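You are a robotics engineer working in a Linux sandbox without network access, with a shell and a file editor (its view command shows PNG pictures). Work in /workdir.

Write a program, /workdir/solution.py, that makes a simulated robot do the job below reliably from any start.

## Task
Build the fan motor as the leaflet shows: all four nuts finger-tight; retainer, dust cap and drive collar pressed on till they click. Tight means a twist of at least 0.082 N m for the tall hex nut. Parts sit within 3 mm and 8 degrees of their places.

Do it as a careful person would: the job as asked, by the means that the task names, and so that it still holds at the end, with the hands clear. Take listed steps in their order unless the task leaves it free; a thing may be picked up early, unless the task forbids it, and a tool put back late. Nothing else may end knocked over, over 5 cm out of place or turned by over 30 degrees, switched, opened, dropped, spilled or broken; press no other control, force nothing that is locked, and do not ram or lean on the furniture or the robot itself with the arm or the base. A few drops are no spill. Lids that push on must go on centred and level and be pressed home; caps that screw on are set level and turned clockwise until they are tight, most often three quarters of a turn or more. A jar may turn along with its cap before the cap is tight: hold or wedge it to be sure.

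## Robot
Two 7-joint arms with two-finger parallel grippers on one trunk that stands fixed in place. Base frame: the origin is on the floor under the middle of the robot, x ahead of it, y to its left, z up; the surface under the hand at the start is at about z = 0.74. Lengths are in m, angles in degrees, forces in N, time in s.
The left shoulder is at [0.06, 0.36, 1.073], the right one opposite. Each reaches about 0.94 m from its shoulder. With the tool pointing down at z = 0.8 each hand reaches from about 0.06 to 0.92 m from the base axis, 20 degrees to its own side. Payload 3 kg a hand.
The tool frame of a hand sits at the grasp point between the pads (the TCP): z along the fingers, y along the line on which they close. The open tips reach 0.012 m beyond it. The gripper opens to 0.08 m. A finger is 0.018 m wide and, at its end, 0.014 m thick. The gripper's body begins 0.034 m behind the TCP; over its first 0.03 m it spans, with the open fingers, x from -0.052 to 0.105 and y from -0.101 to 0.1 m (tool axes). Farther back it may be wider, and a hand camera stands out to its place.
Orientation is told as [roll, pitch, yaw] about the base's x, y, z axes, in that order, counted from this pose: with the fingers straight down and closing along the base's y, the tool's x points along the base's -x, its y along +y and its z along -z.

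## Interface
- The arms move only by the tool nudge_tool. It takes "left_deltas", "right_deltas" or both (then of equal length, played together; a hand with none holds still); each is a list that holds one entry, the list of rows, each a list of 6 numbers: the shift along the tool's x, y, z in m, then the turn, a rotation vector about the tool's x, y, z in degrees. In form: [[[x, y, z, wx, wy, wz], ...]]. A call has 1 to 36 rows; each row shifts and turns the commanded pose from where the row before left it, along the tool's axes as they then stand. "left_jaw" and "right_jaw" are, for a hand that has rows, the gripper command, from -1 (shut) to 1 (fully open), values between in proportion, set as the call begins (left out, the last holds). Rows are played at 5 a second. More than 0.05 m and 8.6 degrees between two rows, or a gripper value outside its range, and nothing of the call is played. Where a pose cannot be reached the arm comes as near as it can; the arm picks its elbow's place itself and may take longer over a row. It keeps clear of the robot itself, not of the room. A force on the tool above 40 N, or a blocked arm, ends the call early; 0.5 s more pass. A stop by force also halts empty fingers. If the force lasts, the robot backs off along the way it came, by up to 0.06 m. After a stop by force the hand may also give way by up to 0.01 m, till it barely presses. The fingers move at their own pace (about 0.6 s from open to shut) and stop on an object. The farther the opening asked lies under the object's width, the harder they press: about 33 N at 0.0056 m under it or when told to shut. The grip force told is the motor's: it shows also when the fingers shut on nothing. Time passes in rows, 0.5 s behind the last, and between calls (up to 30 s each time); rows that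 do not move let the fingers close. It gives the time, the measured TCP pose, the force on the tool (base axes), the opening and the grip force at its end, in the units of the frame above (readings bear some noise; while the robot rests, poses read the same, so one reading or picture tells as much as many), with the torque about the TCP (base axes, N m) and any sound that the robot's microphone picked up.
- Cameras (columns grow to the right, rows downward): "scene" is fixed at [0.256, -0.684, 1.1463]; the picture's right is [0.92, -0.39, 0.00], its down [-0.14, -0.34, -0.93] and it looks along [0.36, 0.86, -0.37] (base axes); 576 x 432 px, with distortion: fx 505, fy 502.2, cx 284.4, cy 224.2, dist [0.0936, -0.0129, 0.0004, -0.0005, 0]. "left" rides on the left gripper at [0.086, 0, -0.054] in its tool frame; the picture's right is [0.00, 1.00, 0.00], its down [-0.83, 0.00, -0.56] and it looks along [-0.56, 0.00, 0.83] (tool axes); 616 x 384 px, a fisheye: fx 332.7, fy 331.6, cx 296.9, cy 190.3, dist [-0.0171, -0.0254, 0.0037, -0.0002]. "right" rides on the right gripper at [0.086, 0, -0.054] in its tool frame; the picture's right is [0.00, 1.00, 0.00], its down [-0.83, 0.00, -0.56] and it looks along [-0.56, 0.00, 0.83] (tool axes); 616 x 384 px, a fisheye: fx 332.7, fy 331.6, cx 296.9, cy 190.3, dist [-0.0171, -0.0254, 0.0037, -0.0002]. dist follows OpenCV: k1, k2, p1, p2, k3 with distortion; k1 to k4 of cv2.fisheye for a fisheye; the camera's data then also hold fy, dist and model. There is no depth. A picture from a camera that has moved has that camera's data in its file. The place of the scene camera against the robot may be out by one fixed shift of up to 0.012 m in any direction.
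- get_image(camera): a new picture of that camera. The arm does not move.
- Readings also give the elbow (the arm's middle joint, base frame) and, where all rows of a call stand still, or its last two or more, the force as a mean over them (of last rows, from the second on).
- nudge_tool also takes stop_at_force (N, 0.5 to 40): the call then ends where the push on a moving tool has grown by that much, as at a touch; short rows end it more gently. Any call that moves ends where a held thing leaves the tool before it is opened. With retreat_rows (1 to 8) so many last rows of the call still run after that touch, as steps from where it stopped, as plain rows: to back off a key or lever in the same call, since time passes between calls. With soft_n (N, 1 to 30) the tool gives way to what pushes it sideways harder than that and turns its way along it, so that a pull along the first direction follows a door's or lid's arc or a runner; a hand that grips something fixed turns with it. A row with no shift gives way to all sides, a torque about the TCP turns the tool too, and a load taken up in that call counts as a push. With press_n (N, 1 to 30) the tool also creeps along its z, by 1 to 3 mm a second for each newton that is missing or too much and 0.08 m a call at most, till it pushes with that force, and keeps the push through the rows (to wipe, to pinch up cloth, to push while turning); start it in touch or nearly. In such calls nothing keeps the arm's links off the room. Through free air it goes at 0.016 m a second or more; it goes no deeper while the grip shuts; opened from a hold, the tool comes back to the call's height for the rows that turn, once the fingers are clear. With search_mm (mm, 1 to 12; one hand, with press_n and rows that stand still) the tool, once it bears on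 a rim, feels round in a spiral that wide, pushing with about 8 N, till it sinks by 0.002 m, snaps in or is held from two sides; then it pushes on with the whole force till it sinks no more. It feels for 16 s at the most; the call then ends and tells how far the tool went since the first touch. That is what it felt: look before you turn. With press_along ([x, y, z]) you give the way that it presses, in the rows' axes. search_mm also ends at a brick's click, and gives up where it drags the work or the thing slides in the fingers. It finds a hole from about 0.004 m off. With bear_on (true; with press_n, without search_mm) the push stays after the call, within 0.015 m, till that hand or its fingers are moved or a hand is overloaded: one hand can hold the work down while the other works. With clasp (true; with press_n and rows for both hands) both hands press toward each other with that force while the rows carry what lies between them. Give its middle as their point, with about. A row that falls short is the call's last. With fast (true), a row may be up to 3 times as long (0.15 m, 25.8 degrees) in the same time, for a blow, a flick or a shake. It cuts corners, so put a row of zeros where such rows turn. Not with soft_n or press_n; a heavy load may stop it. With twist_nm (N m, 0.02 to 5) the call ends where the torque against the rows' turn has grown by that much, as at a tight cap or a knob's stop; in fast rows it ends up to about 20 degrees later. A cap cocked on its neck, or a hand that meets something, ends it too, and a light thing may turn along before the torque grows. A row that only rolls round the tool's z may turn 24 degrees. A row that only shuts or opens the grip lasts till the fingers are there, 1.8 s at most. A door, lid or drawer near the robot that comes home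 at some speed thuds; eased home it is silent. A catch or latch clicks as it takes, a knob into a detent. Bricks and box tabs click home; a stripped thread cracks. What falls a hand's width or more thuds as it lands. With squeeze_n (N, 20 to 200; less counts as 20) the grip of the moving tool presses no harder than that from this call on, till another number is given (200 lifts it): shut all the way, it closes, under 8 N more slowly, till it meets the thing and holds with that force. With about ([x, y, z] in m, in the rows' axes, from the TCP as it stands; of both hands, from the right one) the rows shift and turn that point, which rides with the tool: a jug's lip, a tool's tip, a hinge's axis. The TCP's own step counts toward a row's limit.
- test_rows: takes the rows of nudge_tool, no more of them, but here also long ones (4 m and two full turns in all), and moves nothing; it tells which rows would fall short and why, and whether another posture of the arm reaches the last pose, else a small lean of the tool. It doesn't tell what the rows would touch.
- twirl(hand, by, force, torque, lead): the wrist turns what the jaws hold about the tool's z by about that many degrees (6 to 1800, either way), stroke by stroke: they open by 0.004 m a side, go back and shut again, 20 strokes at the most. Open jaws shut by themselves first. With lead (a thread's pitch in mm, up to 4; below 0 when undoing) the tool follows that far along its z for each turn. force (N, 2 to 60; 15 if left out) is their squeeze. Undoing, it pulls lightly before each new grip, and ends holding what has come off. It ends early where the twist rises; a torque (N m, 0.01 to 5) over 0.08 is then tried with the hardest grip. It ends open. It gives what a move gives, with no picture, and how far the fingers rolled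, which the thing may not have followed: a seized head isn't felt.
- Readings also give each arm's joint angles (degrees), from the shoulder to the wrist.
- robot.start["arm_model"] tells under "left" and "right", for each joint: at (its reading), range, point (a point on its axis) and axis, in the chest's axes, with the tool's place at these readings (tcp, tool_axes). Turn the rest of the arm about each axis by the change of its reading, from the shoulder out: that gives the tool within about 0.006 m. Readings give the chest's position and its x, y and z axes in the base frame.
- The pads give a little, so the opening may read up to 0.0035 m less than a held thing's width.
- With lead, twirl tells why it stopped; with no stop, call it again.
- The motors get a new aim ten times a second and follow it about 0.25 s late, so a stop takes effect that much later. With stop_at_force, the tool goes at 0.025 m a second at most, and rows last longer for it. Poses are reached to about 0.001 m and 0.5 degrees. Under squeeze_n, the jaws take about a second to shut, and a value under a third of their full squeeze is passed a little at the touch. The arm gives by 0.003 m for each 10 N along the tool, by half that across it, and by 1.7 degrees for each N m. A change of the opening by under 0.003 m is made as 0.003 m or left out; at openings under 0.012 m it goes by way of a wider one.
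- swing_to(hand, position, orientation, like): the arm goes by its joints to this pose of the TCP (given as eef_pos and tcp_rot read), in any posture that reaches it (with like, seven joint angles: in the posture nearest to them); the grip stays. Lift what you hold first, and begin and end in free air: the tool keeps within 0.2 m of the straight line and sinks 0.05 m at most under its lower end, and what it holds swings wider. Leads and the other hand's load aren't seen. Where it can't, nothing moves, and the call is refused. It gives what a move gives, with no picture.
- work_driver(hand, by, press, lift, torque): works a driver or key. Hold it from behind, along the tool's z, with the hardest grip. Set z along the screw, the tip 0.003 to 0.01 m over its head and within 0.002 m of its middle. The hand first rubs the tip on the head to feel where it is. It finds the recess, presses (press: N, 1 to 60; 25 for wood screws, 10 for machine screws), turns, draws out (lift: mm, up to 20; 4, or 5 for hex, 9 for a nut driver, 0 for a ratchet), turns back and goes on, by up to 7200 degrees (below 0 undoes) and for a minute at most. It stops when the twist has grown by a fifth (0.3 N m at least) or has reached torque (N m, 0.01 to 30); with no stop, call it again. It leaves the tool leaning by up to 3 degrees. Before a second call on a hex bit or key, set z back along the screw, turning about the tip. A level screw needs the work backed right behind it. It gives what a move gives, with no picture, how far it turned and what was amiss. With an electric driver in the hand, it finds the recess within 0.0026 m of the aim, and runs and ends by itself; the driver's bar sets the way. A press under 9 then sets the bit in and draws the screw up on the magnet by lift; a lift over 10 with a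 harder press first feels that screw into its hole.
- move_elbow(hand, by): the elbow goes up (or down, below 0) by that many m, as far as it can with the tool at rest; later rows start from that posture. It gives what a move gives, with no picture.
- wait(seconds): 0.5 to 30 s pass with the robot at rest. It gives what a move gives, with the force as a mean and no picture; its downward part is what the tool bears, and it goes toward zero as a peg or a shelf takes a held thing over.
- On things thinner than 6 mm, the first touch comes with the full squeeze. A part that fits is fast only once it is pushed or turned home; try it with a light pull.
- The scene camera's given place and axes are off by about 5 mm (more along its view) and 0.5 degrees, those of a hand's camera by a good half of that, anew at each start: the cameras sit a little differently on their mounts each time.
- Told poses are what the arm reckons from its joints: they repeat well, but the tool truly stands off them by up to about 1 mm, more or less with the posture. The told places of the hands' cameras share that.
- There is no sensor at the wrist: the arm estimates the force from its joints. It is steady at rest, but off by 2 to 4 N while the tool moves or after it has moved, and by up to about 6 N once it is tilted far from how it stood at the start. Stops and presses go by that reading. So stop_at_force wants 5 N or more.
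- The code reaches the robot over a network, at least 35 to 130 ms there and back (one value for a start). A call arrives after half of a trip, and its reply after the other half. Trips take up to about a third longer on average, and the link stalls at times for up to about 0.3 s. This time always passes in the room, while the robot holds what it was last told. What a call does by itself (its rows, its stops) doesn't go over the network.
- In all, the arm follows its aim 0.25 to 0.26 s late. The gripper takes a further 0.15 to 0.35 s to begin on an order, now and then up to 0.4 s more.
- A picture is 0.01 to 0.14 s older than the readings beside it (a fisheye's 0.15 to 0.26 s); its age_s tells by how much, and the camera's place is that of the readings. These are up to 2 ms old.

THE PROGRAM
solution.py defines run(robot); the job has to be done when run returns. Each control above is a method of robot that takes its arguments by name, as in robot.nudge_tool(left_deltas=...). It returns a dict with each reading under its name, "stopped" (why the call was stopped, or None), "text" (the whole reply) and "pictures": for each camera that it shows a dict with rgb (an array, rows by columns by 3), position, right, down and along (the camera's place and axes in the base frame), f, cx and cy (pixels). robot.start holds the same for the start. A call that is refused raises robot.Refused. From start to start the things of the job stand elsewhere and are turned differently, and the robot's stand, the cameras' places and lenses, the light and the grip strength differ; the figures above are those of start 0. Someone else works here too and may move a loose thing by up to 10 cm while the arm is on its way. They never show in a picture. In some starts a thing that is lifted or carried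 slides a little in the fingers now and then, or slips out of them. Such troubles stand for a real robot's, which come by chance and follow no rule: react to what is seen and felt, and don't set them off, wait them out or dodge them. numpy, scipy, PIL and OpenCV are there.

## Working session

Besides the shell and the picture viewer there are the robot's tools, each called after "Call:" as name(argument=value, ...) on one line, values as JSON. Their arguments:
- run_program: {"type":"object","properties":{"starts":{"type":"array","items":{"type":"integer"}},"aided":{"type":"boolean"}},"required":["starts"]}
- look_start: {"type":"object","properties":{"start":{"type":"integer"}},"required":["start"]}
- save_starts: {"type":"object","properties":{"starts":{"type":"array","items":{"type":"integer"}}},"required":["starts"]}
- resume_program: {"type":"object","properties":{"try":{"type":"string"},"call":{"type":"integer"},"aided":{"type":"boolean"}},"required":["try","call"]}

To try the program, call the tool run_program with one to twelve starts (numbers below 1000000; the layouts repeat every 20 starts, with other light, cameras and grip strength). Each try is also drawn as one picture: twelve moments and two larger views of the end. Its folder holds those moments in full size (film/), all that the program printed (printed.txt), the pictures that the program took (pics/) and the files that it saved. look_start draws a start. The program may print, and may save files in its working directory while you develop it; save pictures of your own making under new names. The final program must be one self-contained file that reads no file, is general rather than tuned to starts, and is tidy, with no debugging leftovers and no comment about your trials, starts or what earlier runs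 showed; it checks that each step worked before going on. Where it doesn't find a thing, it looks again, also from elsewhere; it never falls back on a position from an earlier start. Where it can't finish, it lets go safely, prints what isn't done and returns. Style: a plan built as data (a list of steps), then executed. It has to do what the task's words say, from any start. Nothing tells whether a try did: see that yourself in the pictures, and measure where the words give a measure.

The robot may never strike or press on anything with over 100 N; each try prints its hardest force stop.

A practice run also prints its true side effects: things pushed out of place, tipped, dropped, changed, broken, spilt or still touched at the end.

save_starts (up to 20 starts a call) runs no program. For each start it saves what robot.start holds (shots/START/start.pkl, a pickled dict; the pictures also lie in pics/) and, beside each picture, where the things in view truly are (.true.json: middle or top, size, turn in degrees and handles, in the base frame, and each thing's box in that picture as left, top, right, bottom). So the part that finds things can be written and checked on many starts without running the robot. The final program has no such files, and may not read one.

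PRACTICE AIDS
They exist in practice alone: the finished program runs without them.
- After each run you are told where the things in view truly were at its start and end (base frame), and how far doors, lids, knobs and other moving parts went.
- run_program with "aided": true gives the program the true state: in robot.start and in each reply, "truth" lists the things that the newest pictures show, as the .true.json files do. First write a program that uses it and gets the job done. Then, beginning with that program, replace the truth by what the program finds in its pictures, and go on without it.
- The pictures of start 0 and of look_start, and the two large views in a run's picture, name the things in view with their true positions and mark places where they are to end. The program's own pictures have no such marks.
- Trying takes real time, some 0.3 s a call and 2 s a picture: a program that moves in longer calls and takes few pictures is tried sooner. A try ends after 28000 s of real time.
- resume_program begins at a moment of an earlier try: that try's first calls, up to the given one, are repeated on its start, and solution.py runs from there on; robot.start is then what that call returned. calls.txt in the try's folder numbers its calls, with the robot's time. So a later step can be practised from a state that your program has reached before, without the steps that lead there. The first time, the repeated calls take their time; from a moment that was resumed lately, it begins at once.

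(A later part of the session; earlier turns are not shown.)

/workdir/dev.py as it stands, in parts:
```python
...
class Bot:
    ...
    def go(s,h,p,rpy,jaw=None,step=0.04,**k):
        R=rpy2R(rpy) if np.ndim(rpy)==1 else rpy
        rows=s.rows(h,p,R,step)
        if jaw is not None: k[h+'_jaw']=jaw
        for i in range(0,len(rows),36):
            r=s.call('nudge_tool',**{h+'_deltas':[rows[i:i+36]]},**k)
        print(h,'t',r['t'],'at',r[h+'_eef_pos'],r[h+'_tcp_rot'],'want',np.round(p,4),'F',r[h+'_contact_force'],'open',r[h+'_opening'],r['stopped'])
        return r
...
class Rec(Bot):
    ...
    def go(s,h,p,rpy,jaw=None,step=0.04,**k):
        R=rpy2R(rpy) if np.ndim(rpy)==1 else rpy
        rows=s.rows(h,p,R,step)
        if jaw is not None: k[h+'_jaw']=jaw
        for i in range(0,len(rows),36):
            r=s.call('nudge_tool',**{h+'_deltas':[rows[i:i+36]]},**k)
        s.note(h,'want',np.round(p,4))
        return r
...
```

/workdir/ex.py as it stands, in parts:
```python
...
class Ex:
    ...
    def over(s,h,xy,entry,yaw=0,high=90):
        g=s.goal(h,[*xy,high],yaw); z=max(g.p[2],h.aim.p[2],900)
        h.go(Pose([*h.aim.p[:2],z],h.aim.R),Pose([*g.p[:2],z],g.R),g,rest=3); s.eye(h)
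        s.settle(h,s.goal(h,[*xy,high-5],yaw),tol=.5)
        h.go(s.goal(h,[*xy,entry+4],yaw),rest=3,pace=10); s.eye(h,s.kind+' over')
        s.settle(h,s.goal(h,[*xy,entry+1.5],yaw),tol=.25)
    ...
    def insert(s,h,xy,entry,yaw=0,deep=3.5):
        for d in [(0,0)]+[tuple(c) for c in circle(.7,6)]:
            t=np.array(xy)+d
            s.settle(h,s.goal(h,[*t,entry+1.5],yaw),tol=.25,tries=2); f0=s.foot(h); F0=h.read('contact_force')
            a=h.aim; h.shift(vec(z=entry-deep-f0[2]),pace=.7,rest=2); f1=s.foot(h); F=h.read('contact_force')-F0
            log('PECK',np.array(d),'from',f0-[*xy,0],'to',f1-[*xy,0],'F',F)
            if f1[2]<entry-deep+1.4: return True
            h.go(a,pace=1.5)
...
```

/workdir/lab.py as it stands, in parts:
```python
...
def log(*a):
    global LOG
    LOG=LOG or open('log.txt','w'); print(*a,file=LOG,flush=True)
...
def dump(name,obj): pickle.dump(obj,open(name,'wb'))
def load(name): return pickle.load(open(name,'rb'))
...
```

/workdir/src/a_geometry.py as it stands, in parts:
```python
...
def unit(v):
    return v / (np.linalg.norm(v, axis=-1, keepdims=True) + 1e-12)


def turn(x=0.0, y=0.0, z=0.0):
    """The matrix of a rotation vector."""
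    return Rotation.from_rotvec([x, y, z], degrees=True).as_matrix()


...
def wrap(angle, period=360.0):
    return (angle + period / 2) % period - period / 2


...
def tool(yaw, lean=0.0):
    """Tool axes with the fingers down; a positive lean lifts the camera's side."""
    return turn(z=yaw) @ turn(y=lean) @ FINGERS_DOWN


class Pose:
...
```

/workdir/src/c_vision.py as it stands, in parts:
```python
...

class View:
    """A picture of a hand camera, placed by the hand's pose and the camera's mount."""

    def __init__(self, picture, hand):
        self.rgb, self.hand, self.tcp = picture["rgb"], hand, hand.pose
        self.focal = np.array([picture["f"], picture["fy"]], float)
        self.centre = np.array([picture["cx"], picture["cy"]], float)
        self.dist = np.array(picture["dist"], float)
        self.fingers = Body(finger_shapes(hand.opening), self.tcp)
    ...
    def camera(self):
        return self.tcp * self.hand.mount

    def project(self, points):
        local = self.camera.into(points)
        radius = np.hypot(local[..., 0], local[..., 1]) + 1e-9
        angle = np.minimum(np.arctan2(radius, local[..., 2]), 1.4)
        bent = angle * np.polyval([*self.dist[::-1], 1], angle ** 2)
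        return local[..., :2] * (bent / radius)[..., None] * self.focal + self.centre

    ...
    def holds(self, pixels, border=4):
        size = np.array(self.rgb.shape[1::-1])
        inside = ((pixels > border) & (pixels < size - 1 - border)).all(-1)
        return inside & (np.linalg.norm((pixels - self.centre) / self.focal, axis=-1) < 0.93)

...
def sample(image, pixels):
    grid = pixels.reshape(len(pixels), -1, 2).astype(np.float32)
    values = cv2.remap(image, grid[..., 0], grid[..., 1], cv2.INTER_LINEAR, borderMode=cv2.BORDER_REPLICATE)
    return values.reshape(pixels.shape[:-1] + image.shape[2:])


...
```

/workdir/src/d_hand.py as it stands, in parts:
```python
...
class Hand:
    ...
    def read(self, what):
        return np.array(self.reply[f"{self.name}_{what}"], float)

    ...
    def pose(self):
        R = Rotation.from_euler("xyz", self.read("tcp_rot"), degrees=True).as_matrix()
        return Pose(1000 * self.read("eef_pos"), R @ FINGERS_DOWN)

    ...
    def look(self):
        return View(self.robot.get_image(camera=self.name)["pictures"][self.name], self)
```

View /workdir/v/t.png

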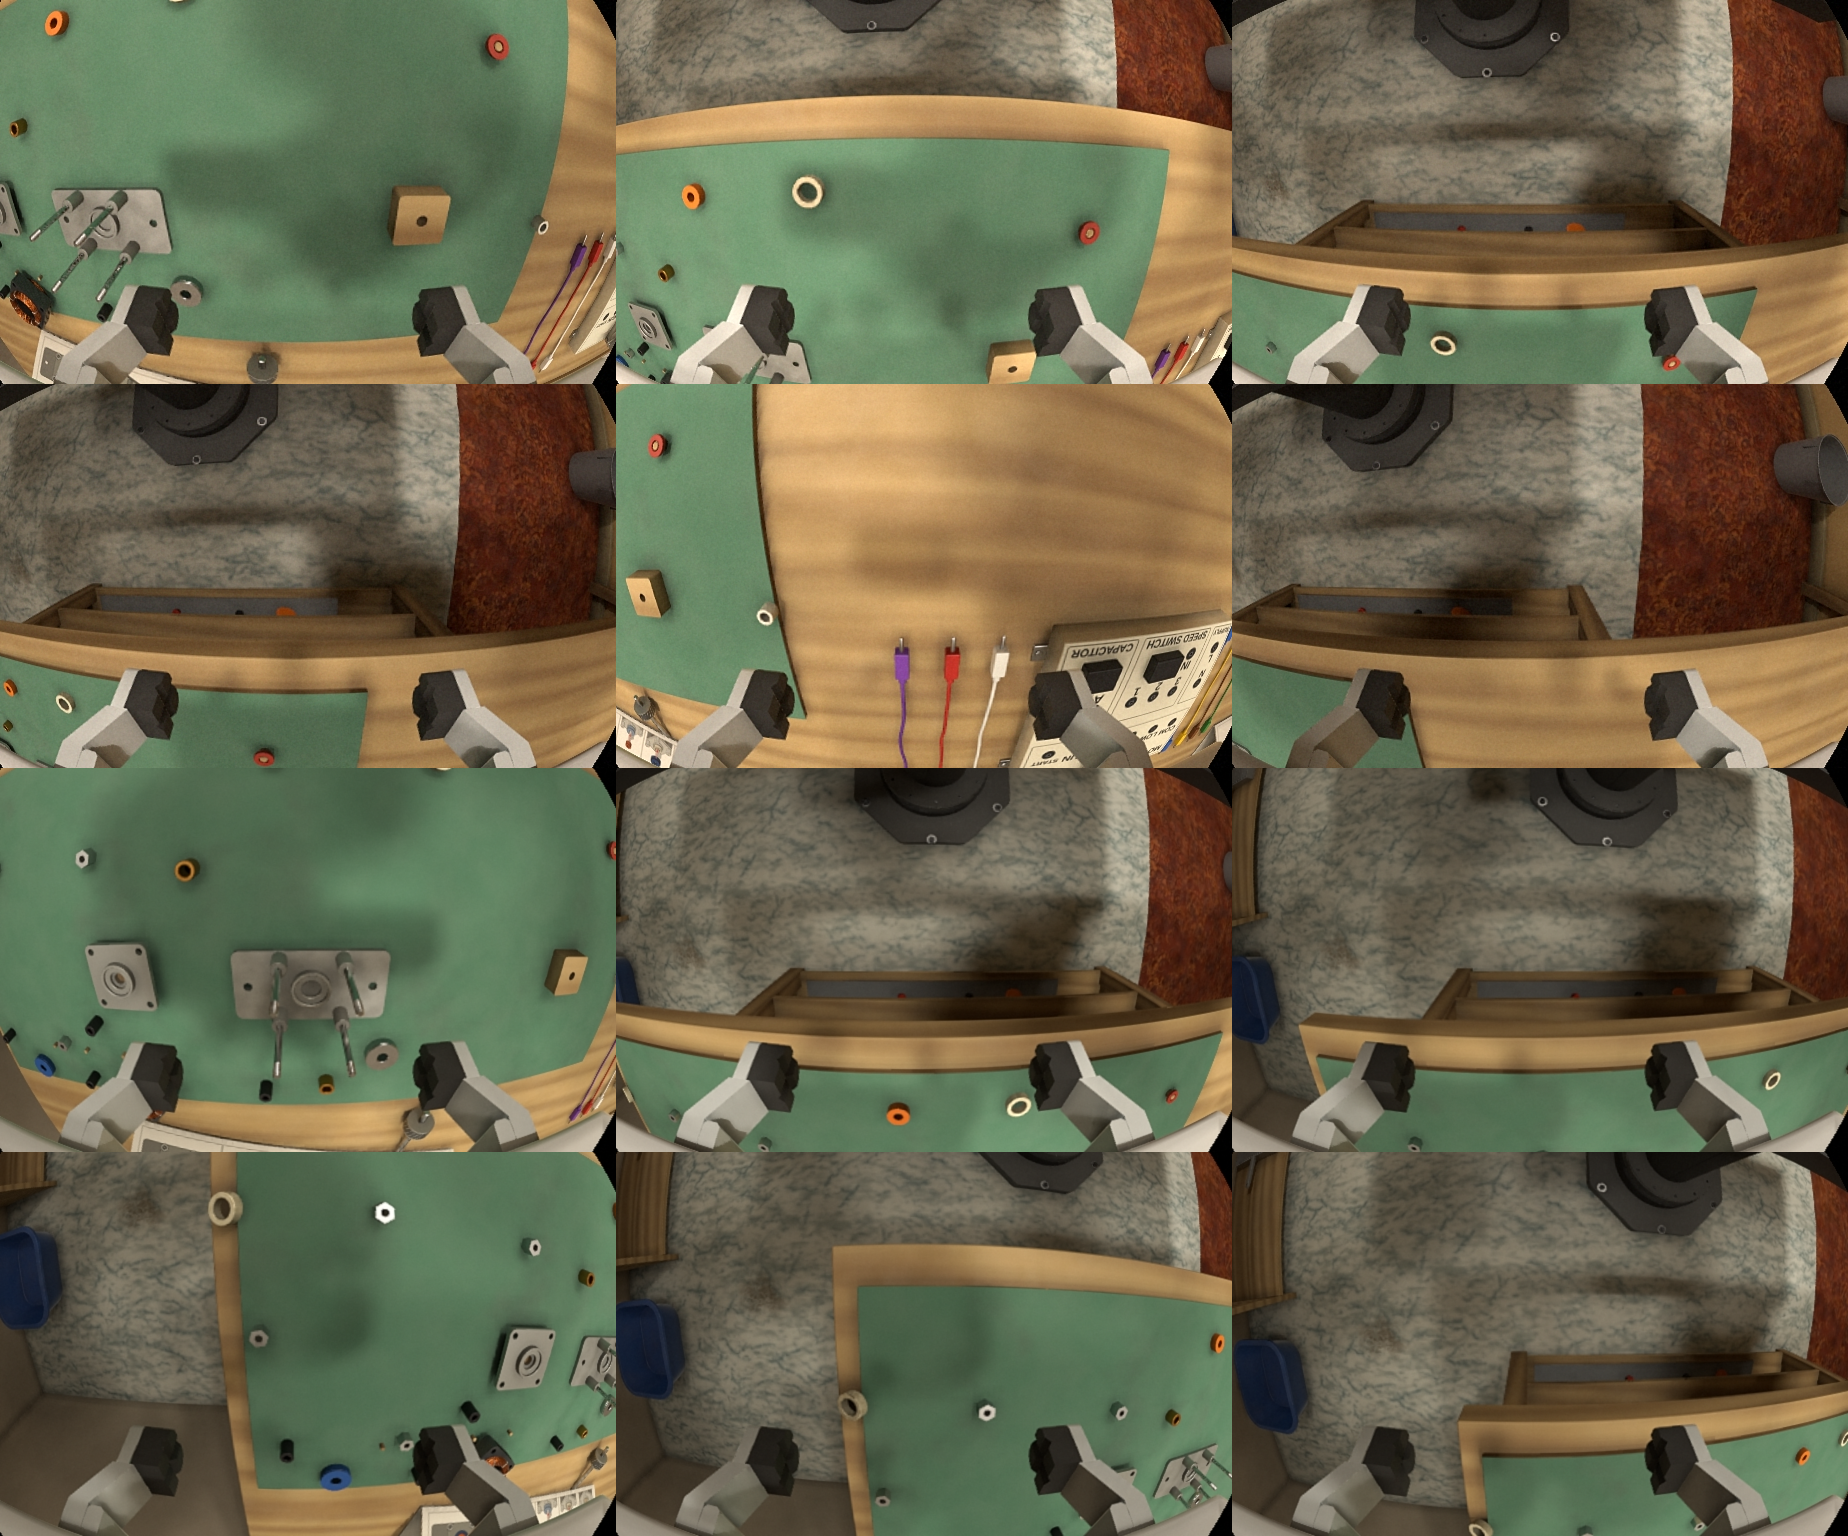

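```bash
cd /workdir && python - <<'E'
s=open('src/c_vision.py').read()
s=s.replace('''    def project(self, points):''','''    def colours(self):
        """Redness, blueness and lightness of each pixel, as logarithms and counted from the mat's."""
        red, green, blue = np.moveaxis(2 * np.log(self.tones), -1, 0)
        colours = np.dstack([red - green, blue - green, (red + green + blue) / 3])
        mat = (colours[..., 0] < -0.2) & (colours[..., 1] < -0.05)
        return colours - (np.median(colours[mat], axis=0) if mat.mean() > 0.02 else np.float32(MAT_COLOUR))

    def project(self, points):''',1)
s=s.replace('''class View:''','''MAT_COLOUR = (-0.4, -0.25, 4.7)


class View:''',1)
open('src/c_vision.py','w').write(s)
E
cat > src/e_bench.py <<'E'
# ---------------------------------------------------------------- the bench: what lies where

MAP_CORNER, MAP_SIZE = np.array([150.0, -700.0]), (950, 1500)  # maps have cells of 1 mm
MAT_THICKNESS = 8.0


def cells(points):
    return tuple(np.clip(np.round(points[..., k] - MAP_CORNER[k]).astype(int), 0, MAP_SIZE[k] - 1) for k in (0, 1))


def disc(radius):
    return cv2.getStructuringElement(cv2.MORPH_ELLIPSE, (2 * radius + 1,) * 2)


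def largest(mask, radius):
    """The largest patch of a mask, without what is too thin for this radius."""
    mask = cv2.morphologyEx(mask.astype(np.uint8), cv2.MORPH_OPEN, disc(radius))
    count, labels, stats, _ = cv2.connectedComponentsWithStats(mask)
    return labels == (1 + stats[1:, cv2.CC_STAT_AREA].argmax() if count > 1 else -1)


def plan_view(views, z):
    """A map of the colours on level z, each cell taken from the view that looks down on it most steeply."""
    x, y = np.indices(MAP_SIZE)[:, ::5, ::5] + 2.0
    points = np.dstack([x + MAP_CORNER[0], y + MAP_CORNER[1], np.full(x.shape, z)])
    colours, best = np.full((*MAP_SIZE, 3), np.nan, np.float32), np.zeros(MAP_SIZE, np.float32)
    for view in views:
        coarse = np.dstack([view.project(points), unit(view.camera.p - points)[..., 2]])
        fine = cv2.resize(coarse.astype(np.float32), MAP_SIZE[::-1])
        pixels, steep = fine[..., :2], fine[..., 2]
        better = view.holds(pixels) & (pixels[..., 1] < view.centre[1] + 0.25 * view.focal[1]) & (steep > best)
        colours[better], best[better] = sample(view.colours(), pixels)[better], steep[better]
    return colours


def find_mat(views, z):
    """The middle of the mat's top with its long side along y, and its half sizes."""
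    colours = plan_view(views, z)
    green = largest((np.hypot(colours[..., 0], colours[..., 1]) < 0.2) & (colours[..., 2] > -0.9), 6)
    if green.sum() < 50000:
        return None
    (x, y), size, angle = cv2.minAreaRect(np.argwhere(green).astype(np.float32))
    yaw = wrap(angle, 90)
    size = size if abs(wrap(angle - yaw, 180)) < 45 else size[::-1]
    return Pose([*(MAP_CORNER + (x, y)), z], turn(z=yaw)), np.array(size) / 2
E
cat > solution.py <<'E'
import sys
sys.path.insert(0,'/workdir')
from lab import *
def run(robot):
    H={n:Hand(robot,n) for n in('left','right')}; views=[]; over=[]; truth=[robot.start.get('truth')]
    PARK={'left':Pose([400,470,1000],tool(0)),'right':Pose([400,-470,1000],tool(0))}
    for n,y in (('left',250),('right',-150)):
        H[n].go(Pose([470,y,1050],tool(0)),rest=2,opening=20); over.append(H[n].look())
    mat,half=find_mat(over,748); x0=mat.p[0]-half[0]
    for n in H: H[n].go(PARK[n])
    for name in H:
        h=H[name]; ys=[mat.p[1]+d for d in (-340,-170,0,170,340) if (mat.p[1]+d>0)==(name=='left')]
        for k,y in enumerate(sorted(ys,key=abs)):
            for x,lean in ((90,20),(200,10),(290,0))[::-1 if k%2 else 1]:
                h.go(Pose([x0+x,y,900],tool(0,lean)),rest=2)
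                r=robot.get_image(camera=name); views.append(View(r['pictures'][name],h)); truth.append(r.get('truth'))
        h.go(PARK[name])
    dump('survey.pkl',dict(views=views,over=over,truth=truth))
E
python - <<'E'
from lab import *
for s in range(0,20,1):
    class Rb: start=load(f'shots/{s}/start.pkl')
    H=[Hand(Rb,n) for n in ('left','right')]; V=[View(Rb.start['pictures'][h.name],h) for h in H]
    t=time.time(); m,half=find_mat(V,748); c=V[0].rgb.reshape(-1,3); 
    print(s,m.p[:2],round(m.yaw,1),half,H[0].pose.p,H[1].pose.p,round(time.time()-t,1))
E
```

```text
0 [598.5  98.5] 0.0 [174.5 386.5] [ 587.2  292.2 1025.5] [ 523.3 -151.7 1039.1] 0.3
1 [527.  49.] 0.0 [148. 388.] [ 511.   177.3 1083.6] [ 513.1 -243.1 1094.2] 0.2
2 [630.57 -50.69] -0.4 [155.57 391.38] [ 409.3   33.7 1049.5] [ 377.7 -360.7 1061.4] 0.2
3 [649.59 147.07] -0.2 [174.3  389.57] [ 559.3  374.2 1068.3] [ 520.2 -146.8 1073. ] 0.2
4 [611.41   1.53] -2.9 [177.01 393.59] [ 548.3  202.1 1061.8] [ 612.1 -336.5 1095.7] 0.2
5 [611.48 101.38] -0.3 [166.73 387.53] [ 577.7  323.  1096.6] [ 660.1 -224.1 1032.7] 0.2
6 [602.89 148.34] -0.1 [174.89 390.37] [ 465.3  303.8 1049.7] [ 665.8 -143.  1033.3] 0.2
7 [553. 104.] 0.0 [177. 389.] [ 488.9  286.4 1052.2] [ 602.3 -194.  1010.3] 0.2
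8 [564.5  47.5] 0.0 [160.5 388.5] [ 529.9  292.9 1027.3] [ 527.5 -193.1 1015.3] 0.2
9 [600.86  95.85] 0.2 [172.3  385.66] [ 471.   230.1 1034.3] [ 591.8 -259.3 1028.5] 0.2
10 [637.71 149.43] -0.7 [142.22 390.27] [ 625.1  295.4 1082. ] [ 639.  -233.6 1016.2] 0.2
11 [599.77 146.64] 0.2 [174.13 393.31] [ 461.5  233.3 1040.5] [ 615.3 -169.9 1039.5] 0.2
12 [572.5  -0. ] 0.0 [104.5 388. ] [ 598.8  241.  1071.5] [ 637.4 -225.7 1077.6] 0.2
13 [583.5 -52. ] 0.0 [142.5 389. ] [ 591.3  235.8 1083.7] [ 569.3 -355.1 1065. ] 0.2
14 [600.64  47.98] -0.2 [174.9  387.66] [ 518.9  210.6 1075.6] [ 674.7 -177.  1026.4] 0.2
15 [528.2  -53.25] 0.2 [148.44 389.15] [ 648.9  178.  1026.6] [ 501.6 -398.8  993.8] 0.2
16 [600.   47.5] 0.0 [173.  388.5] [ 540.5  252.7 1073.4] [ 598.5 -230.9 1085.5] 0.2
17 [560.01  48.57] 0.3 [170.02 387.06] [ 612.9  303.1 1013.6] [ 512.5 -232.  1016.8] 0.2
18 [557.15 148.04] 0.3 [121.47 386.29] [ 559.4  377.9 1061.8] [ 646.5 -153.  1055.2] 0.2
19 [600.  150.5] 0.0 [175.  388.5] [504.7 206.2 989.6] [ 511.4 -223.3 1064.8] 0.2
```

```bash
cd /workdir && ls -la . src v | head -100 && wc -l src/* lab.py ex.py solution.py
```

```text
.:
total 96
drwxr-xr-x  9 agent agent 4096 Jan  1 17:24 .
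drwxr-xr-x 22 root  root  4096 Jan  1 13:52 ..
drwxr-xr-x  2 agent agent 4096 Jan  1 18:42 __pycache__
-rw-r--r--  1 agent agent 5568 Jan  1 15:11 dev.py
-rw-r--r--  1 agent agent 7723 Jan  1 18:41 ex.py
-rw-r--r--  1 agent agent 6315 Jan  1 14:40 fit.py
-rw-r--r--  1 agent agent 2812 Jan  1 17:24 lab.py
-rw-r--r--  1 agent agent 1112 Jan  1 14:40 m1.py
-rw-r--r--  1 agent agent  383 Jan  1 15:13 m2.py
-rw-r--r--  1 agent agent 2412 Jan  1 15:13 m3.py
-rw-r--r--  1 agent agent 1899 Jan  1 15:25 m4.py
-rw-r--r--  1 agent agent  953 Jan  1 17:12 m5.py
drwxr-xr-x  2 agent agent 4096 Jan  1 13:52 pics
drwxr-xr-x 30 agent agent 4096 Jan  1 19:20 runs
drwxr-xr-x 22 agent agent 4096 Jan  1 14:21 shots
-rwxr-xr-x  1 agent agent  436 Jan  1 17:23 sl.sh
-rw-r--r--  1 agent agent  994 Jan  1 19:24 solution.py
drwxr-xr-x  2 agent agent 4096 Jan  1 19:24 src
drwxr-xr-x  3 agent agent 4096 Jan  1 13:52 start0
drwxr-xr-x  2 agent agent 4096 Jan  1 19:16 v
-rw-r--r--  1 agent agent  692 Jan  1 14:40 x.pkl

src:
total 36
drwxr-xr-x 2 agent agent 4096 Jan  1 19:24 .
drwxr-xr-x 9 agent agent 4096 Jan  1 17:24 ..
-rw-r--r-- 1 agent agent 6299 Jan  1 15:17 a_geometry.py
-rw-r--r-- 1 agent agent 1845 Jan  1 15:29 b_shapes.py
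-rw-r--r-- 1 agent agent 7542 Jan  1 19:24 c_vision.py
-rw-r--r-- 1 agent agent 2824 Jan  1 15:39 d_hand.py
-rw-r--r-- 1 agent agent 2159 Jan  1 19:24 e_bench.py

v:
total 10144
drwxr-xr-x 2 agent agent    4096 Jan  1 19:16 .
drwxr-xr-x 9 agent agent    4096 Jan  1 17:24 ..
-rw-r--r-- 1 agent agent  417242 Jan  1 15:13 005.png
-rw-r--r-- 1 agent agent  414899 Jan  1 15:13 006.png
-rw-r--r-- 1 agent agent  269895 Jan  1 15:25 a.png
-rw-r--r-- 1 agent agent 2131883 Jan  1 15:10 b.png
-rw-r--r-- 1 agent agent 3162724 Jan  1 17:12 g.png
-rw-r--r-- 1 agent agent 3971224 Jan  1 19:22 t.png
  167 src/a_geometry.py
   36 src/b_shapes.py
  144 src/c_vision.py
   60 src/d_hand.py
   45 src/e_bench.py
   43 lab.py
  109 ex.py
   18 solution.py
  622 total
```

```bash
cd /workdir && cat src/a_geometry.py src/b_shapes.py
```

```text
import cv2
import numpy as np
from scipy.spatial.transform import Rotation

# ---------------------------------------------------------------- geometry (mm, degrees)

UP = np.array([0.0, 0.0, 1.0])
FINGERS_DOWN = np.diag([-1.0, 1.0, -1.0])


def vec(x=0.0, y=0.0, z=0.0):
    return np.array([x, y, z], float)


def unit(v):
    return v / (np.linalg.norm(v, axis=-1, keepdims=True) + 1e-12)


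def turn(x=0.0, y=0.0, z=0.0):
    """The matrix of a rotation vector."""
    return Rotation.from_rotvec([x, y, z], degrees=True).as_matrix()


def rotvec(R):
    return Rotation.from_matrix(R).as_rotvec(degrees=True)


def wrap(angle, period=360.0):
    return (angle + period / 2) % period - period / 2


def heading(v):
    return np.degrees(np.arctan2(v[1], v[0]))


def tool(yaw, lean=0.0):
    """Tool axes with the fingers down; a positive lean lifts the camera's side."""
    return turn(z=yaw) @ turn(y=lean) @ FINGERS_DOWN


class Pose:
    def __init__(self, p=(0, 0, 0), R=None):
        self.p = np.array(p, float)
        self.R = np.eye(3) if R is None else np.array(R, float)

    def __mul__(self, other):
        return Pose(self.out(other.p), self.R @ other.R)

    def inverse(self):
        return Pose(-self.R.T @ self.p, self.R.T)

    def out(self, points):
        return np.asarray(points, float) @ self.R.T + self.p

    def into(self, points):
        return (np.asarray(points, float) - self.p) @ self.R

    def moved(self, shift):
        return Pose(self.p + shift, self.R)

    @property
    def yaw(self):
        return heading(self.R[:, 1]) - 90

    @property
    def tilt(self):
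        return np.degrees(np.arccos(np.clip(self.R[2, 2], -1, 1)))


def circle(radius, count, x=0.0, y=0.0):
    a = np.arange(count) * 2 * np.pi / count
    return np.c_[x + radius * np.cos(a), y + radius * np.sin(a)]


class Prism:
    """A convex outline with round holes, drawn out from z0 to z1.

    `show` names the edges that a camera can rely on: t(op), b(ottom), s(ides), h(oles).
    """

    def __init__(self, outline, z0, z1, holes=(), show="tbsh"):
        self.outline, self.z0, self.z1, self.holes, self.show = np.array(outline, float), z0, z1, holes, show
        along = np.roll(self.outline, -1, 0) - self.outline
        self.normals = unit(np.c_[along[:, 1], -along[:, 0]])
        self.limits = (self.normals * self.outline).sum(1)
        loops = [(self.outline, z) for key, z in (("t", z1), ("b", z0)) if key in show]
        loops += [(circle(r, 24, x, y), z1) for x, y, r in holes if "h" in show]
        self.rim = [self._sample(*loop) for loop in loops]

    @staticmethod
    def _sample(outline, z):
        """Points along a loop, each with its direction."""
        points, directions = [], []
        for before, a, b in zip(np.roll(outline, 1, 0), outline, np.roll(outline, -1, 0)):
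            length = np.linalg.norm(b - a)
            if length < 4:
                points.append(a)
                directions.append(b - before)
            else:
                count = int(max(5, length / 3))
                points += [a + (b - a) * (k + 1) / (count + 1) for k in range(count)]
                directions += [b - a] * count
        return np.c_[points, np.full(len(points), z), unit(np.array(directions)), np.zeros(len(points))]

    def edges(self, eye):
        """Rows of point and direction on the edges, as they lie for a camera at eye."""
        rows = list(self.rim)
        if "s" in self.show:
            middle, spokes = self.outline.mean(0) - eye[:2], self.outline - eye[:2]
            bearing = np.arctan2(middle[0] * spokes[:, 1] - middle[1] * spokes[:, 0], spokes @ middle)
            heights = np.linspace(self.z0, self.z1, int(np.clip((self.z1 - self.z0) / 1.5, 2, 16)) + 2)[1:-1]
            for corner in self.outline[[bearing.argmin(), bearing.argmax()]]:
                rows.append(np.array([[*corner, z, 0, 0, 1] for z in heights]))
        return rows

    def blocks(self, points, eye, skin=0.15):
        """Which of the lines from points to eye run through the solid."""
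        ray = eye - points
        ray[np.abs(ray) < 1e-9] = 1e-9
        a, b = (self.z0 + skin - points[:, 2]) / ray[:, 2], (self.z1 - skin - points[:, 2]) / ray[:, 2]
        rate = ray[:, :2] @ self.normals.T
        cross = (self.limits - skin - points[:, :2] @ self.normals.T) / np.where(rate == 0, 1e-9, rate)
        enter = np.maximum(np.maximum(np.minimum(a, b), 0), np.where(rate < 0, cross, -1).max(1))
        leave = np.minimum(np.minimum(np.maximum(a, b), 1), np.where(rate >= 0, cross, 2).min(1))
        hit = leave > enter
        for x, y, r in self.holes:
            ends = [np.hypot(*(points[:, :2] + ray[:, :2] * t[:, None] - (x, y)).T) for t in (enter, leave)]
            hit &= np.maximum(*ends) > r + skin
        return hit


def tube(radius, z0, z1, bore=0.0, at=(0.0, 0.0), show="tbsh"):
    return Prism(circle(radius, 40, *at), z0, z1, [(*at, bore)] if bore else (), show)


def slab(half_x, half_y, corner, z0, z1, holes=(), show="tbsh"):
    arc = np.linspace(0, np.pi / 2, 5)
    outline = [(sx * (half_x - corner) + corner * np.cos(a + k * np.pi / 2),
                sy * (half_y - corner) + corner * np.sin(a + k * np.pi / 2))
               for k, (sx, sy) in enumerate(((1, 1), (-1, 1), (-1, -1), (1, -1))) for a in arc]
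    return Prism(outline, z0, z1, holes, show)


def box(x0, x1, y0, y1, z0, z1, show=""):
    (x0, x1), (y0, y1) = sorted((x0, x1)), sorted((y0, y1))
    return Prism([(x1, y1), (x0, y1), (x0, y0), (x1, y0)], z0, z1, show=show)


class Body:
    """Prisms at a pose."""

    def __init__(self, prisms, pose):
        self.prisms, self.pose = prisms, pose

    def hides(self, points, eye, skin=0.15):
        points, eye = self.pose.into(points), self.pose.into(eye)
        hidden = np.zeros(len(points), bool)
        for prism in self.prisms:
            hidden |= prism.blocks(points, eye, skin)
        return hidden

    def edges(self, eye):
        """The points and directions of the edges that the body doesn't hide itself."""
        rows = np.vstack([row for prism in self.prisms for row in prism.edges(self.pose.into(eye))])
        points = self.pose.out(rows[:, :3])
        seen = ~self.hides(points, eye)
        return points[seen], rows[seen, 3:] @ self.pose.R.T
# ---------------------------------------------------------------- the shapes of the motor and the hand

STUD_PITCH, STUD_TOP, SHAFT_LENGTH = 23.2, 75.6, 107.0
STUDS = [(x * STUD_PITCH, y * STUD_PITCH) for x, y in ((1, 1), (-1, -1), (1, -1), (-1, 1))]
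TIP = 12.0  # how far the fingertips reach beyond the TCP


def seat(floor):
    """The ring that holds a bush and its felt ring, on a plate whose top is at floor."""
    return [tube(14.9, floor, floor + 6.4, 12.3, show="b"), tube(12.3, floor, floor + 3.4, 7.3, show="")]


SHAPES = {
    "base": [slab(29.2, 58.3, 6.4, 0, 4.7, [(0, 47.1, 3.05), (0, -47.1, 3.05)], "th"), *seat(4.7),
             *[tube(5.8, 4.7, 23.2, at=at, show="ts") for at in STUDS],
             *[tube(2.5, 23.2, STUD_TOP, at=at, show="") for at in STUDS]],
    "bush": [tube(7.0, 0.4, 13.5, 4.1)],
    "felt ring": [tube(11.6, 0.5, 8.6, 7.4)],
    "retainer": [tube(14.85, 0.3, 9.6, 5.05)],
    "stator": [slab(29.15, 29.15, 6.2, 8.3, 25.8, [(*at, 2.7) for at in STUDS]), tube(26, 25.8, 33.5, 17.5, show="")],
    "rotor": [tube(16.3, 20.5, 35.7), tube(4.0, 0, 20.5, show="s"), tube(3.95, 35.7, SHAFT_LENGTH - 0.9, show="ts")],
    "washer": [tube(9.4, 0.3, 3.4, 4.4)],
    "spacer": [tube(7.0, 0.4, 13.1, 4.4)],
    "sleeve": [tube(5.9, 0.4, 18.4, 2.75)],
    "bell": [slab(29.2, 29.2, 6.2, 0, 4.9, [(*at, 2.75) for at in STUDS], "tbh"), *seat(4.9)],
    "nut": [Prism(circle(7.05, 6), 0, 12.0, [(0, 0, 2.55)])],
    "cap": [tube(14.85, 0.5, 9.6, 4.7)],
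    "collar": [tube(9.95, 0.4, 9.1, 4.2)],
}


def finger_shapes(opening):
    """The two fingers in tool axes."""
    gap = opening / 2
    return [shape for side in (-1, 1) for shape in (box(-9, 9, side * gap, side * (gap + 14.5), -10, TIP),
                                                    box(-10.5, 10.5, side * (gap + 4), side * (gap + 27), -36, -10))]
```

```bash
cd /workdir && cat src/c_vision.py src/d_hand.py src/e_bench.py
```

```text
# ---------------------------------------------------------------- pictures, and fitting shapes to them

MAT_COLOUR = (-0.4, -0.25, 4.7)


class View:
    """A picture of a hand camera, placed by the hand's pose and the camera's mount."""

    def __init__(self, picture, hand):
        self.rgb, self.hand, self.tcp = picture["rgb"], hand, hand.pose
        self.focal = np.array([picture["f"], picture["fy"]], float)
        self.centre = np.array([picture["cx"], picture["cy"]], float)
        self.dist = np.array(picture["dist"], float)
        self.fingers = Body(finger_shapes(hand.opening), self.tcp)
        self.tones = cv2.GaussianBlur(np.sqrt(self.rgb.astype(np.float32) + 8), (0, 0), 0.7)

    @property
    def camera(self):
        return self.tcp * self.hand.mount

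    def colours(self):
        """Redness, blueness and lightness of each pixel, as logarithms and counted from the mat's."""
        red, green, blue = np.moveaxis(2 * np.log(self.tones), -1, 0)
        colours = np.dstack([red - green, blue - green, (red + green + blue) / 3])
        mat = (colours[..., 0] < -0.2) & (colours[..., 1] < -0.05)
        return colours - (np.median(colours[mat], axis=0) if mat.mean() > 0.02 else np.float32(MAT_COLOUR))

    def project(self, points):
        local = self.camera.into(points)
        radius = np.hypot(local[..., 0], local[..., 1]) + 1e-9
        angle = np.minimum(np.arctan2(radius, local[..., 2]), 1.4)
        bent = angle * np.polyval([*self.dist[::-1], 1], angle ** 2)
        return local[..., :2] * (bent / radius)[..., None] * self.focal + self.centre

    def rays(self, pixels):
        flat = (np.asarray(pixels, float) - self.centre) / self.focal
        bent = np.linalg.norm(flat, axis=-1, keepdims=True) + 1e-9
        angle = bent
        for _ in range(8):
            angle = np.minimum(bent / np.polyval([*self.dist[::-1], 1], angle ** 2), 1.4)
        return np.concatenate([flat / bent * np.sin(angle), np.cos(angle)], -1) @ self.camera.R.T

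    def on_level(self, pixels, z):
        rays, eye = self.rays(pixels), self.camera.p
        return eye + rays * (z - eye[2]) / np.minimum(rays[..., 2:], -0.05)

    def holds(self, pixels, border=4):
        size = np.array(self.rgb.shape[1::-1])
        inside = ((pixels > border) & (pixels < size - 1 - border)).all(-1)
        return inside & (np.linalg.norm((pixels - self.centre) / self.focal, axis=-1) < 0.93)

    def outline(self, body, others=()):
        """The body's edge points in sight: in space, in the picture, and their normals there."""
        eye = self.camera.p
        points, directions = body.edges(eye)
        pixels = self.project(points)
        seen = self.holds(pixels)
        for other in (self.fingers, *others):
            seen &= ~other.hides(points, eye, skin=-0.4)
        along = unit(self.project(points + 0.1 * directions) - pixels)
        return points[seen], pixels[seen], np.c_[-along[:, 1], along[:, 0]][seen]

    def steps(self, pixels, normals):
        """How sharply the colour changes across the normals at these pixels."""
        along = np.stack([-normals[..., 1], normals[..., 0]], -1)
        change = sum(sample(self.tones, pixels + k * along + normals / 2)
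                     - sample(self.tones, pixels + k * along - normals / 2) for k in (-1, 0, 1))
        return np.linalg.norm(change, axis=-1) / 3

    def nearest_edges(self, pixels, normals, reach):
        """How far along each normal the likeliest edge lies, and how clear it is (0 to 1)."""
        offsets = np.arange(-reach, reach + 0.01, 0.25)
        steps = self.steps(pixels[:, None] + offsets[:, None] * normals[:, None], normals[:, None])
        left, middle, right = steps[:, :-2], steps[:, 1:-1], steps[:, 2:]
        peaks = middle * ((middle >= left) & (middle >= right))
        best = np.arange(len(pixels)), (peaks * np.exp(-(offsets[1:-1] / reach) ** 2)).argmax(1)
        fine = (left - right)[best] / np.minimum(2 * (left - 2 * middle + right)[best], -1e-6)
        return offsets[1:-1][best[1]] + 0.25 * np.clip(fine, -1, 1), np.clip((peaks[best] - 0.1) / 0.4, 0, 1)


def sample(image, pixels):
    grid = pixels.reshape(len(pixels), -1, 2).astype(np.float32)
    values = cv2.remap(image, grid[..., 0], grid[..., 1], cv2.INTER_LINEAR, borderMode=cv2.BORDER_REPLICATE)
    return values.reshape(pixels.shape[:-1] + image.shape[2:])


def sweep(views, body, shifts, others=()):
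    """Move the body by the one of these shifts that lays its edges best on the pictures' edges."""
    total, count = np.zeros(len(shifts)), 1
    for view in views:
        points, _, normals = view.outline(body, others)
        if len(points):
            every = len(points) // 120 + 1
            points, normals = points[::every], normals[::every]
            pixels = view.project(shifts[:, None] + points)
            steps = view.steps(pixels, normals[None])
            total += (steps / (steps + 0.4)).sum(1)
            count += len(points)
    body.pose = body.pose.moved(shifts[total.argmax()])
    return total.max() / count


def grid(reach, step, first=(1, 0, 0), second=(0, 1, 0)):
    ticks = np.arange(-round(reach / step), round(reach / step) + 1) * step
    return np.array([a * np.array(first) + b * np.array(second) for a in ticks for b in ticks], float)


def fit(views, body, sigma, others=(), reaches=(4, 3, 2, 1.5), axes=np.eye(3), guess=None, mount=None):
    """Bring the body's edges onto the pictures' edges; give the share of them that is met.

    sigma tells how far the pose may stray from guess: three shifts, then three turns, in `axes`.
    With mount (six such figures), the mount of the views' camera is fitted too.
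    """
    guess, hand, share = guess or body.pose, views[0].hand, 0.0
    stiffness = 0.6 / np.r_[sigma, mount if mount else []]
    for reach in reaches:
        slopes, misses, clear = [], [], []
        for view in views:
            points, pixels, normals = view.outline(body, others)
            if not len(points):
                continue
            miss, weight = view.nearest_edges(pixels, normals, reach + 0.25)
            pull = np.stack([((view.project(points + 0.01 * e) - pixels) * normals).sum(1) / 0.01 for e in np.eye(3)], 1)
            columns = [pull @ axes, np.radians(np.cross(points - body.pose.p, pull)) @ axes]
            if mount:
                columns += [-pull @ view.tcp.R, -np.radians(np.cross(points - view.camera.p, pull)) @ view.tcp.R]
            slopes.append(np.hstack(columns))
            misses.append(miss)
            clear.append(weight)
        if not slopes:
            return 0.0
        slopes, misses, clear = np.vstack(slopes), np.concatenate(misses), np.concatenate(clear)
        strayed = np.r_[(body.pose.p - guess.p) @ axes, rotvec(body.pose.R @ guess.R.T) @ axes]
        if mount:
            strayed = np.r_[strayed, hand.mount.p - hand.told_mount.p, rotvec(hand.mount.R @ hand.told_mount.R.T)]
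        step = np.zeros(len(strayed))
        for _ in range(8):
            weighted = slopes.T * (clear / (1 + ((misses - slopes @ step) / (reach / 3)) ** 2))
            step = np.linalg.solve(weighted @ slopes + np.diag(stiffness ** 2), weighted @ misses - stiffness ** 2 * strayed)
        body.pose = Pose(body.pose.p + axes @ step[:3], turn(*axes @ step[3:6]) @ body.pose.R)
        if mount:
            hand.mount = Pose(hand.mount.p + step[6:9], turn(*step[9:]) @ hand.mount.R)
        share = float(np.mean(np.minimum(2 * clear, 1) * (np.abs(misses - slopes @ step) < 0.8)))
    return share
# ---------------------------------------------------------------- one arm with its gripper and camera

class Hand:
    MAX_ROWS = 36

    def __init__(self, robot, name):
        self.robot, self.name, self.reply = robot, name, robot.start
        self.aim = self.pose
        picture = robot.start["pictures"][name]
        axes = Rotation.from_matrix(np.c_[picture["right"], picture["down"], picture["along"]]).as_matrix()
        self.told_mount = self.pose.inverse() * Pose(1000 * np.array(picture["position"]), axes)
        self.mount = self.told_mount

    def read(self, what):
        return np.array(self.reply[f"{self.name}_{what}"], float)

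    @property
    def pose(self):
        R = Rotation.from_euler("xyz", self.read("tcp_rot"), degrees=True).as_matrix()
        return Pose(1000 * self.read("eef_pos"), R @ FINGERS_DOWN)

    @property
    def opening(self):
        return 1000 * float(self.read("opening"))

    def rows(self, start, goal, pace):
        """Even steps from start to goal, as nudge_tool takes them."""
        shift, spin = goal.p - start.p, rotvec(start.R.T @ goal.R)
        count = int(max(1, np.ceil(np.linalg.norm(shift) / pace), np.ceil(np.linalg.norm(spin) / 8)))
        return [[*map(float, shift @ start.R @ turn(*spin * k / count) / count / 1000), *map(float, spin / count)]
                for k in range(count)]

    def play(self, rows, opening=None, **options):
        """Play rows till they end or something stops them; tell whether they ended."""
        if opening is not None:
            options[f"{self.name}_jaw"] = float(np.clip(opening / 40 - 1, -1, 1))
        for first in range(0, len(rows), self.MAX_ROWS):
            self.reply = self.robot.nudge_tool(**{f"{self.name}_deltas": [rows[first:first + self.MAX_ROWS]]}, **options)
            if self.reply["stopped"]:
                return False
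        return True

    def go(self, *goals, pace=35.0, rest=0, **options):
        """Pass through the goals at pace mm a row, then stand still for `rest` rows."""
        rows = [row for start, goal in zip((self.aim, *goals), goals) for row in self.rows(start, goal, pace)]
        ended = self.play(rows + [[0.0] * 6] * rest, **options)
        self.aim = goals[-1] if goals else self.aim
        if not ended or "press_n" in options or "out of reach" in self.reply["text"]:
            strayed = np.linalg.norm(rotvec(self.pose.R @ self.aim.R.T)) > 1
            self.aim = Pose(self.pose.p, self.pose.R if strayed else self.aim.R)
        return ended

    def shift(self, offset, **options):
        return self.go(self.aim.moved(offset), **options)

    def jaws(self, opening, **options):
        self.go(rest=4, opening=opening, **options)

    def look(self):
        return View(self.robot.get_image(camera=self.name)["pictures"][self.name], self)
# ---------------------------------------------------------------- the bench: what lies where

MAP_CORNER, MAP_SIZE = np.array([150.0, -700.0]), (950, 1500)  # maps have cells of 1 mm
MAT_THICKNESS = 8.0


def cells(points):
    return tuple(np.clip(np.round(points[..., k] - MAP_CORNER[k]).astype(int), 0, MAP_SIZE[k] - 1) for k in (0, 1))


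def disc(radius):
    return cv2.getStructuringElement(cv2.MORPH_ELLIPSE, (2 * radius + 1,) * 2)


def largest(mask, radius):
    """The largest patch of a mask, without what is too thin for this radius."""
    mask = cv2.morphologyEx(mask.astype(np.uint8), cv2.MORPH_OPEN, disc(radius))
    count, labels, stats, _ = cv2.connectedComponentsWithStats(mask)
    return labels == (1 + stats[1:, cv2.CC_STAT_AREA].argmax() if count > 1 else -1)


def plan_view(views, z):
    """A map of the colours on level z, each cell taken from the view that looks down on it most steeply."""
    x, y = np.indices(MAP_SIZE)[:, ::5, ::5] + 2.0
    points = np.dstack([x + MAP_CORNER[0], y + MAP_CORNER[1], np.full(x.shape, z)])
    colours, best = np.full((*MAP_SIZE, 3), np.nan, np.float32), np.zeros(MAP_SIZE, np.float32)
    for view in views:
        coarse = np.dstack([view.project(points), unit(view.camera.p - points)[..., 2]])
        fine = cv2.resize(coarse.astype(np.float32), MAP_SIZE[::-1])
        pixels, steep = fine[..., :2], fine[..., 2]
        better = view.holds(pixels) & (pixels[..., 1] < view.centre[1] + 0.25 * view.focal[1]) & (steep > best)
        colours[better], best[better] = sample(view.colours(), pixels)[better], steep[better]
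    return colours


def find_mat(views, z):
    """The middle of the mat's top with its long side along y, and its half sizes."""
    colours = plan_view(views, z)
    green = largest((np.hypot(colours[..., 0], colours[..., 1]) < 0.2) & (colours[..., 2] > -0.9), 6)
    if green.sum() < 50000:
        return None
    (x, y), size, angle = cv2.minAreaRect(np.argwhere(green).astype(np.float32))
    yaw = wrap(angle, 90)
    size = size if abs(wrap(angle - yaw, 180)) < 45 else size[::-1]
    return Pose([*(MAP_CORNER + (x, y)), z], turn(z=yaw)), np.array(size) / 2
```

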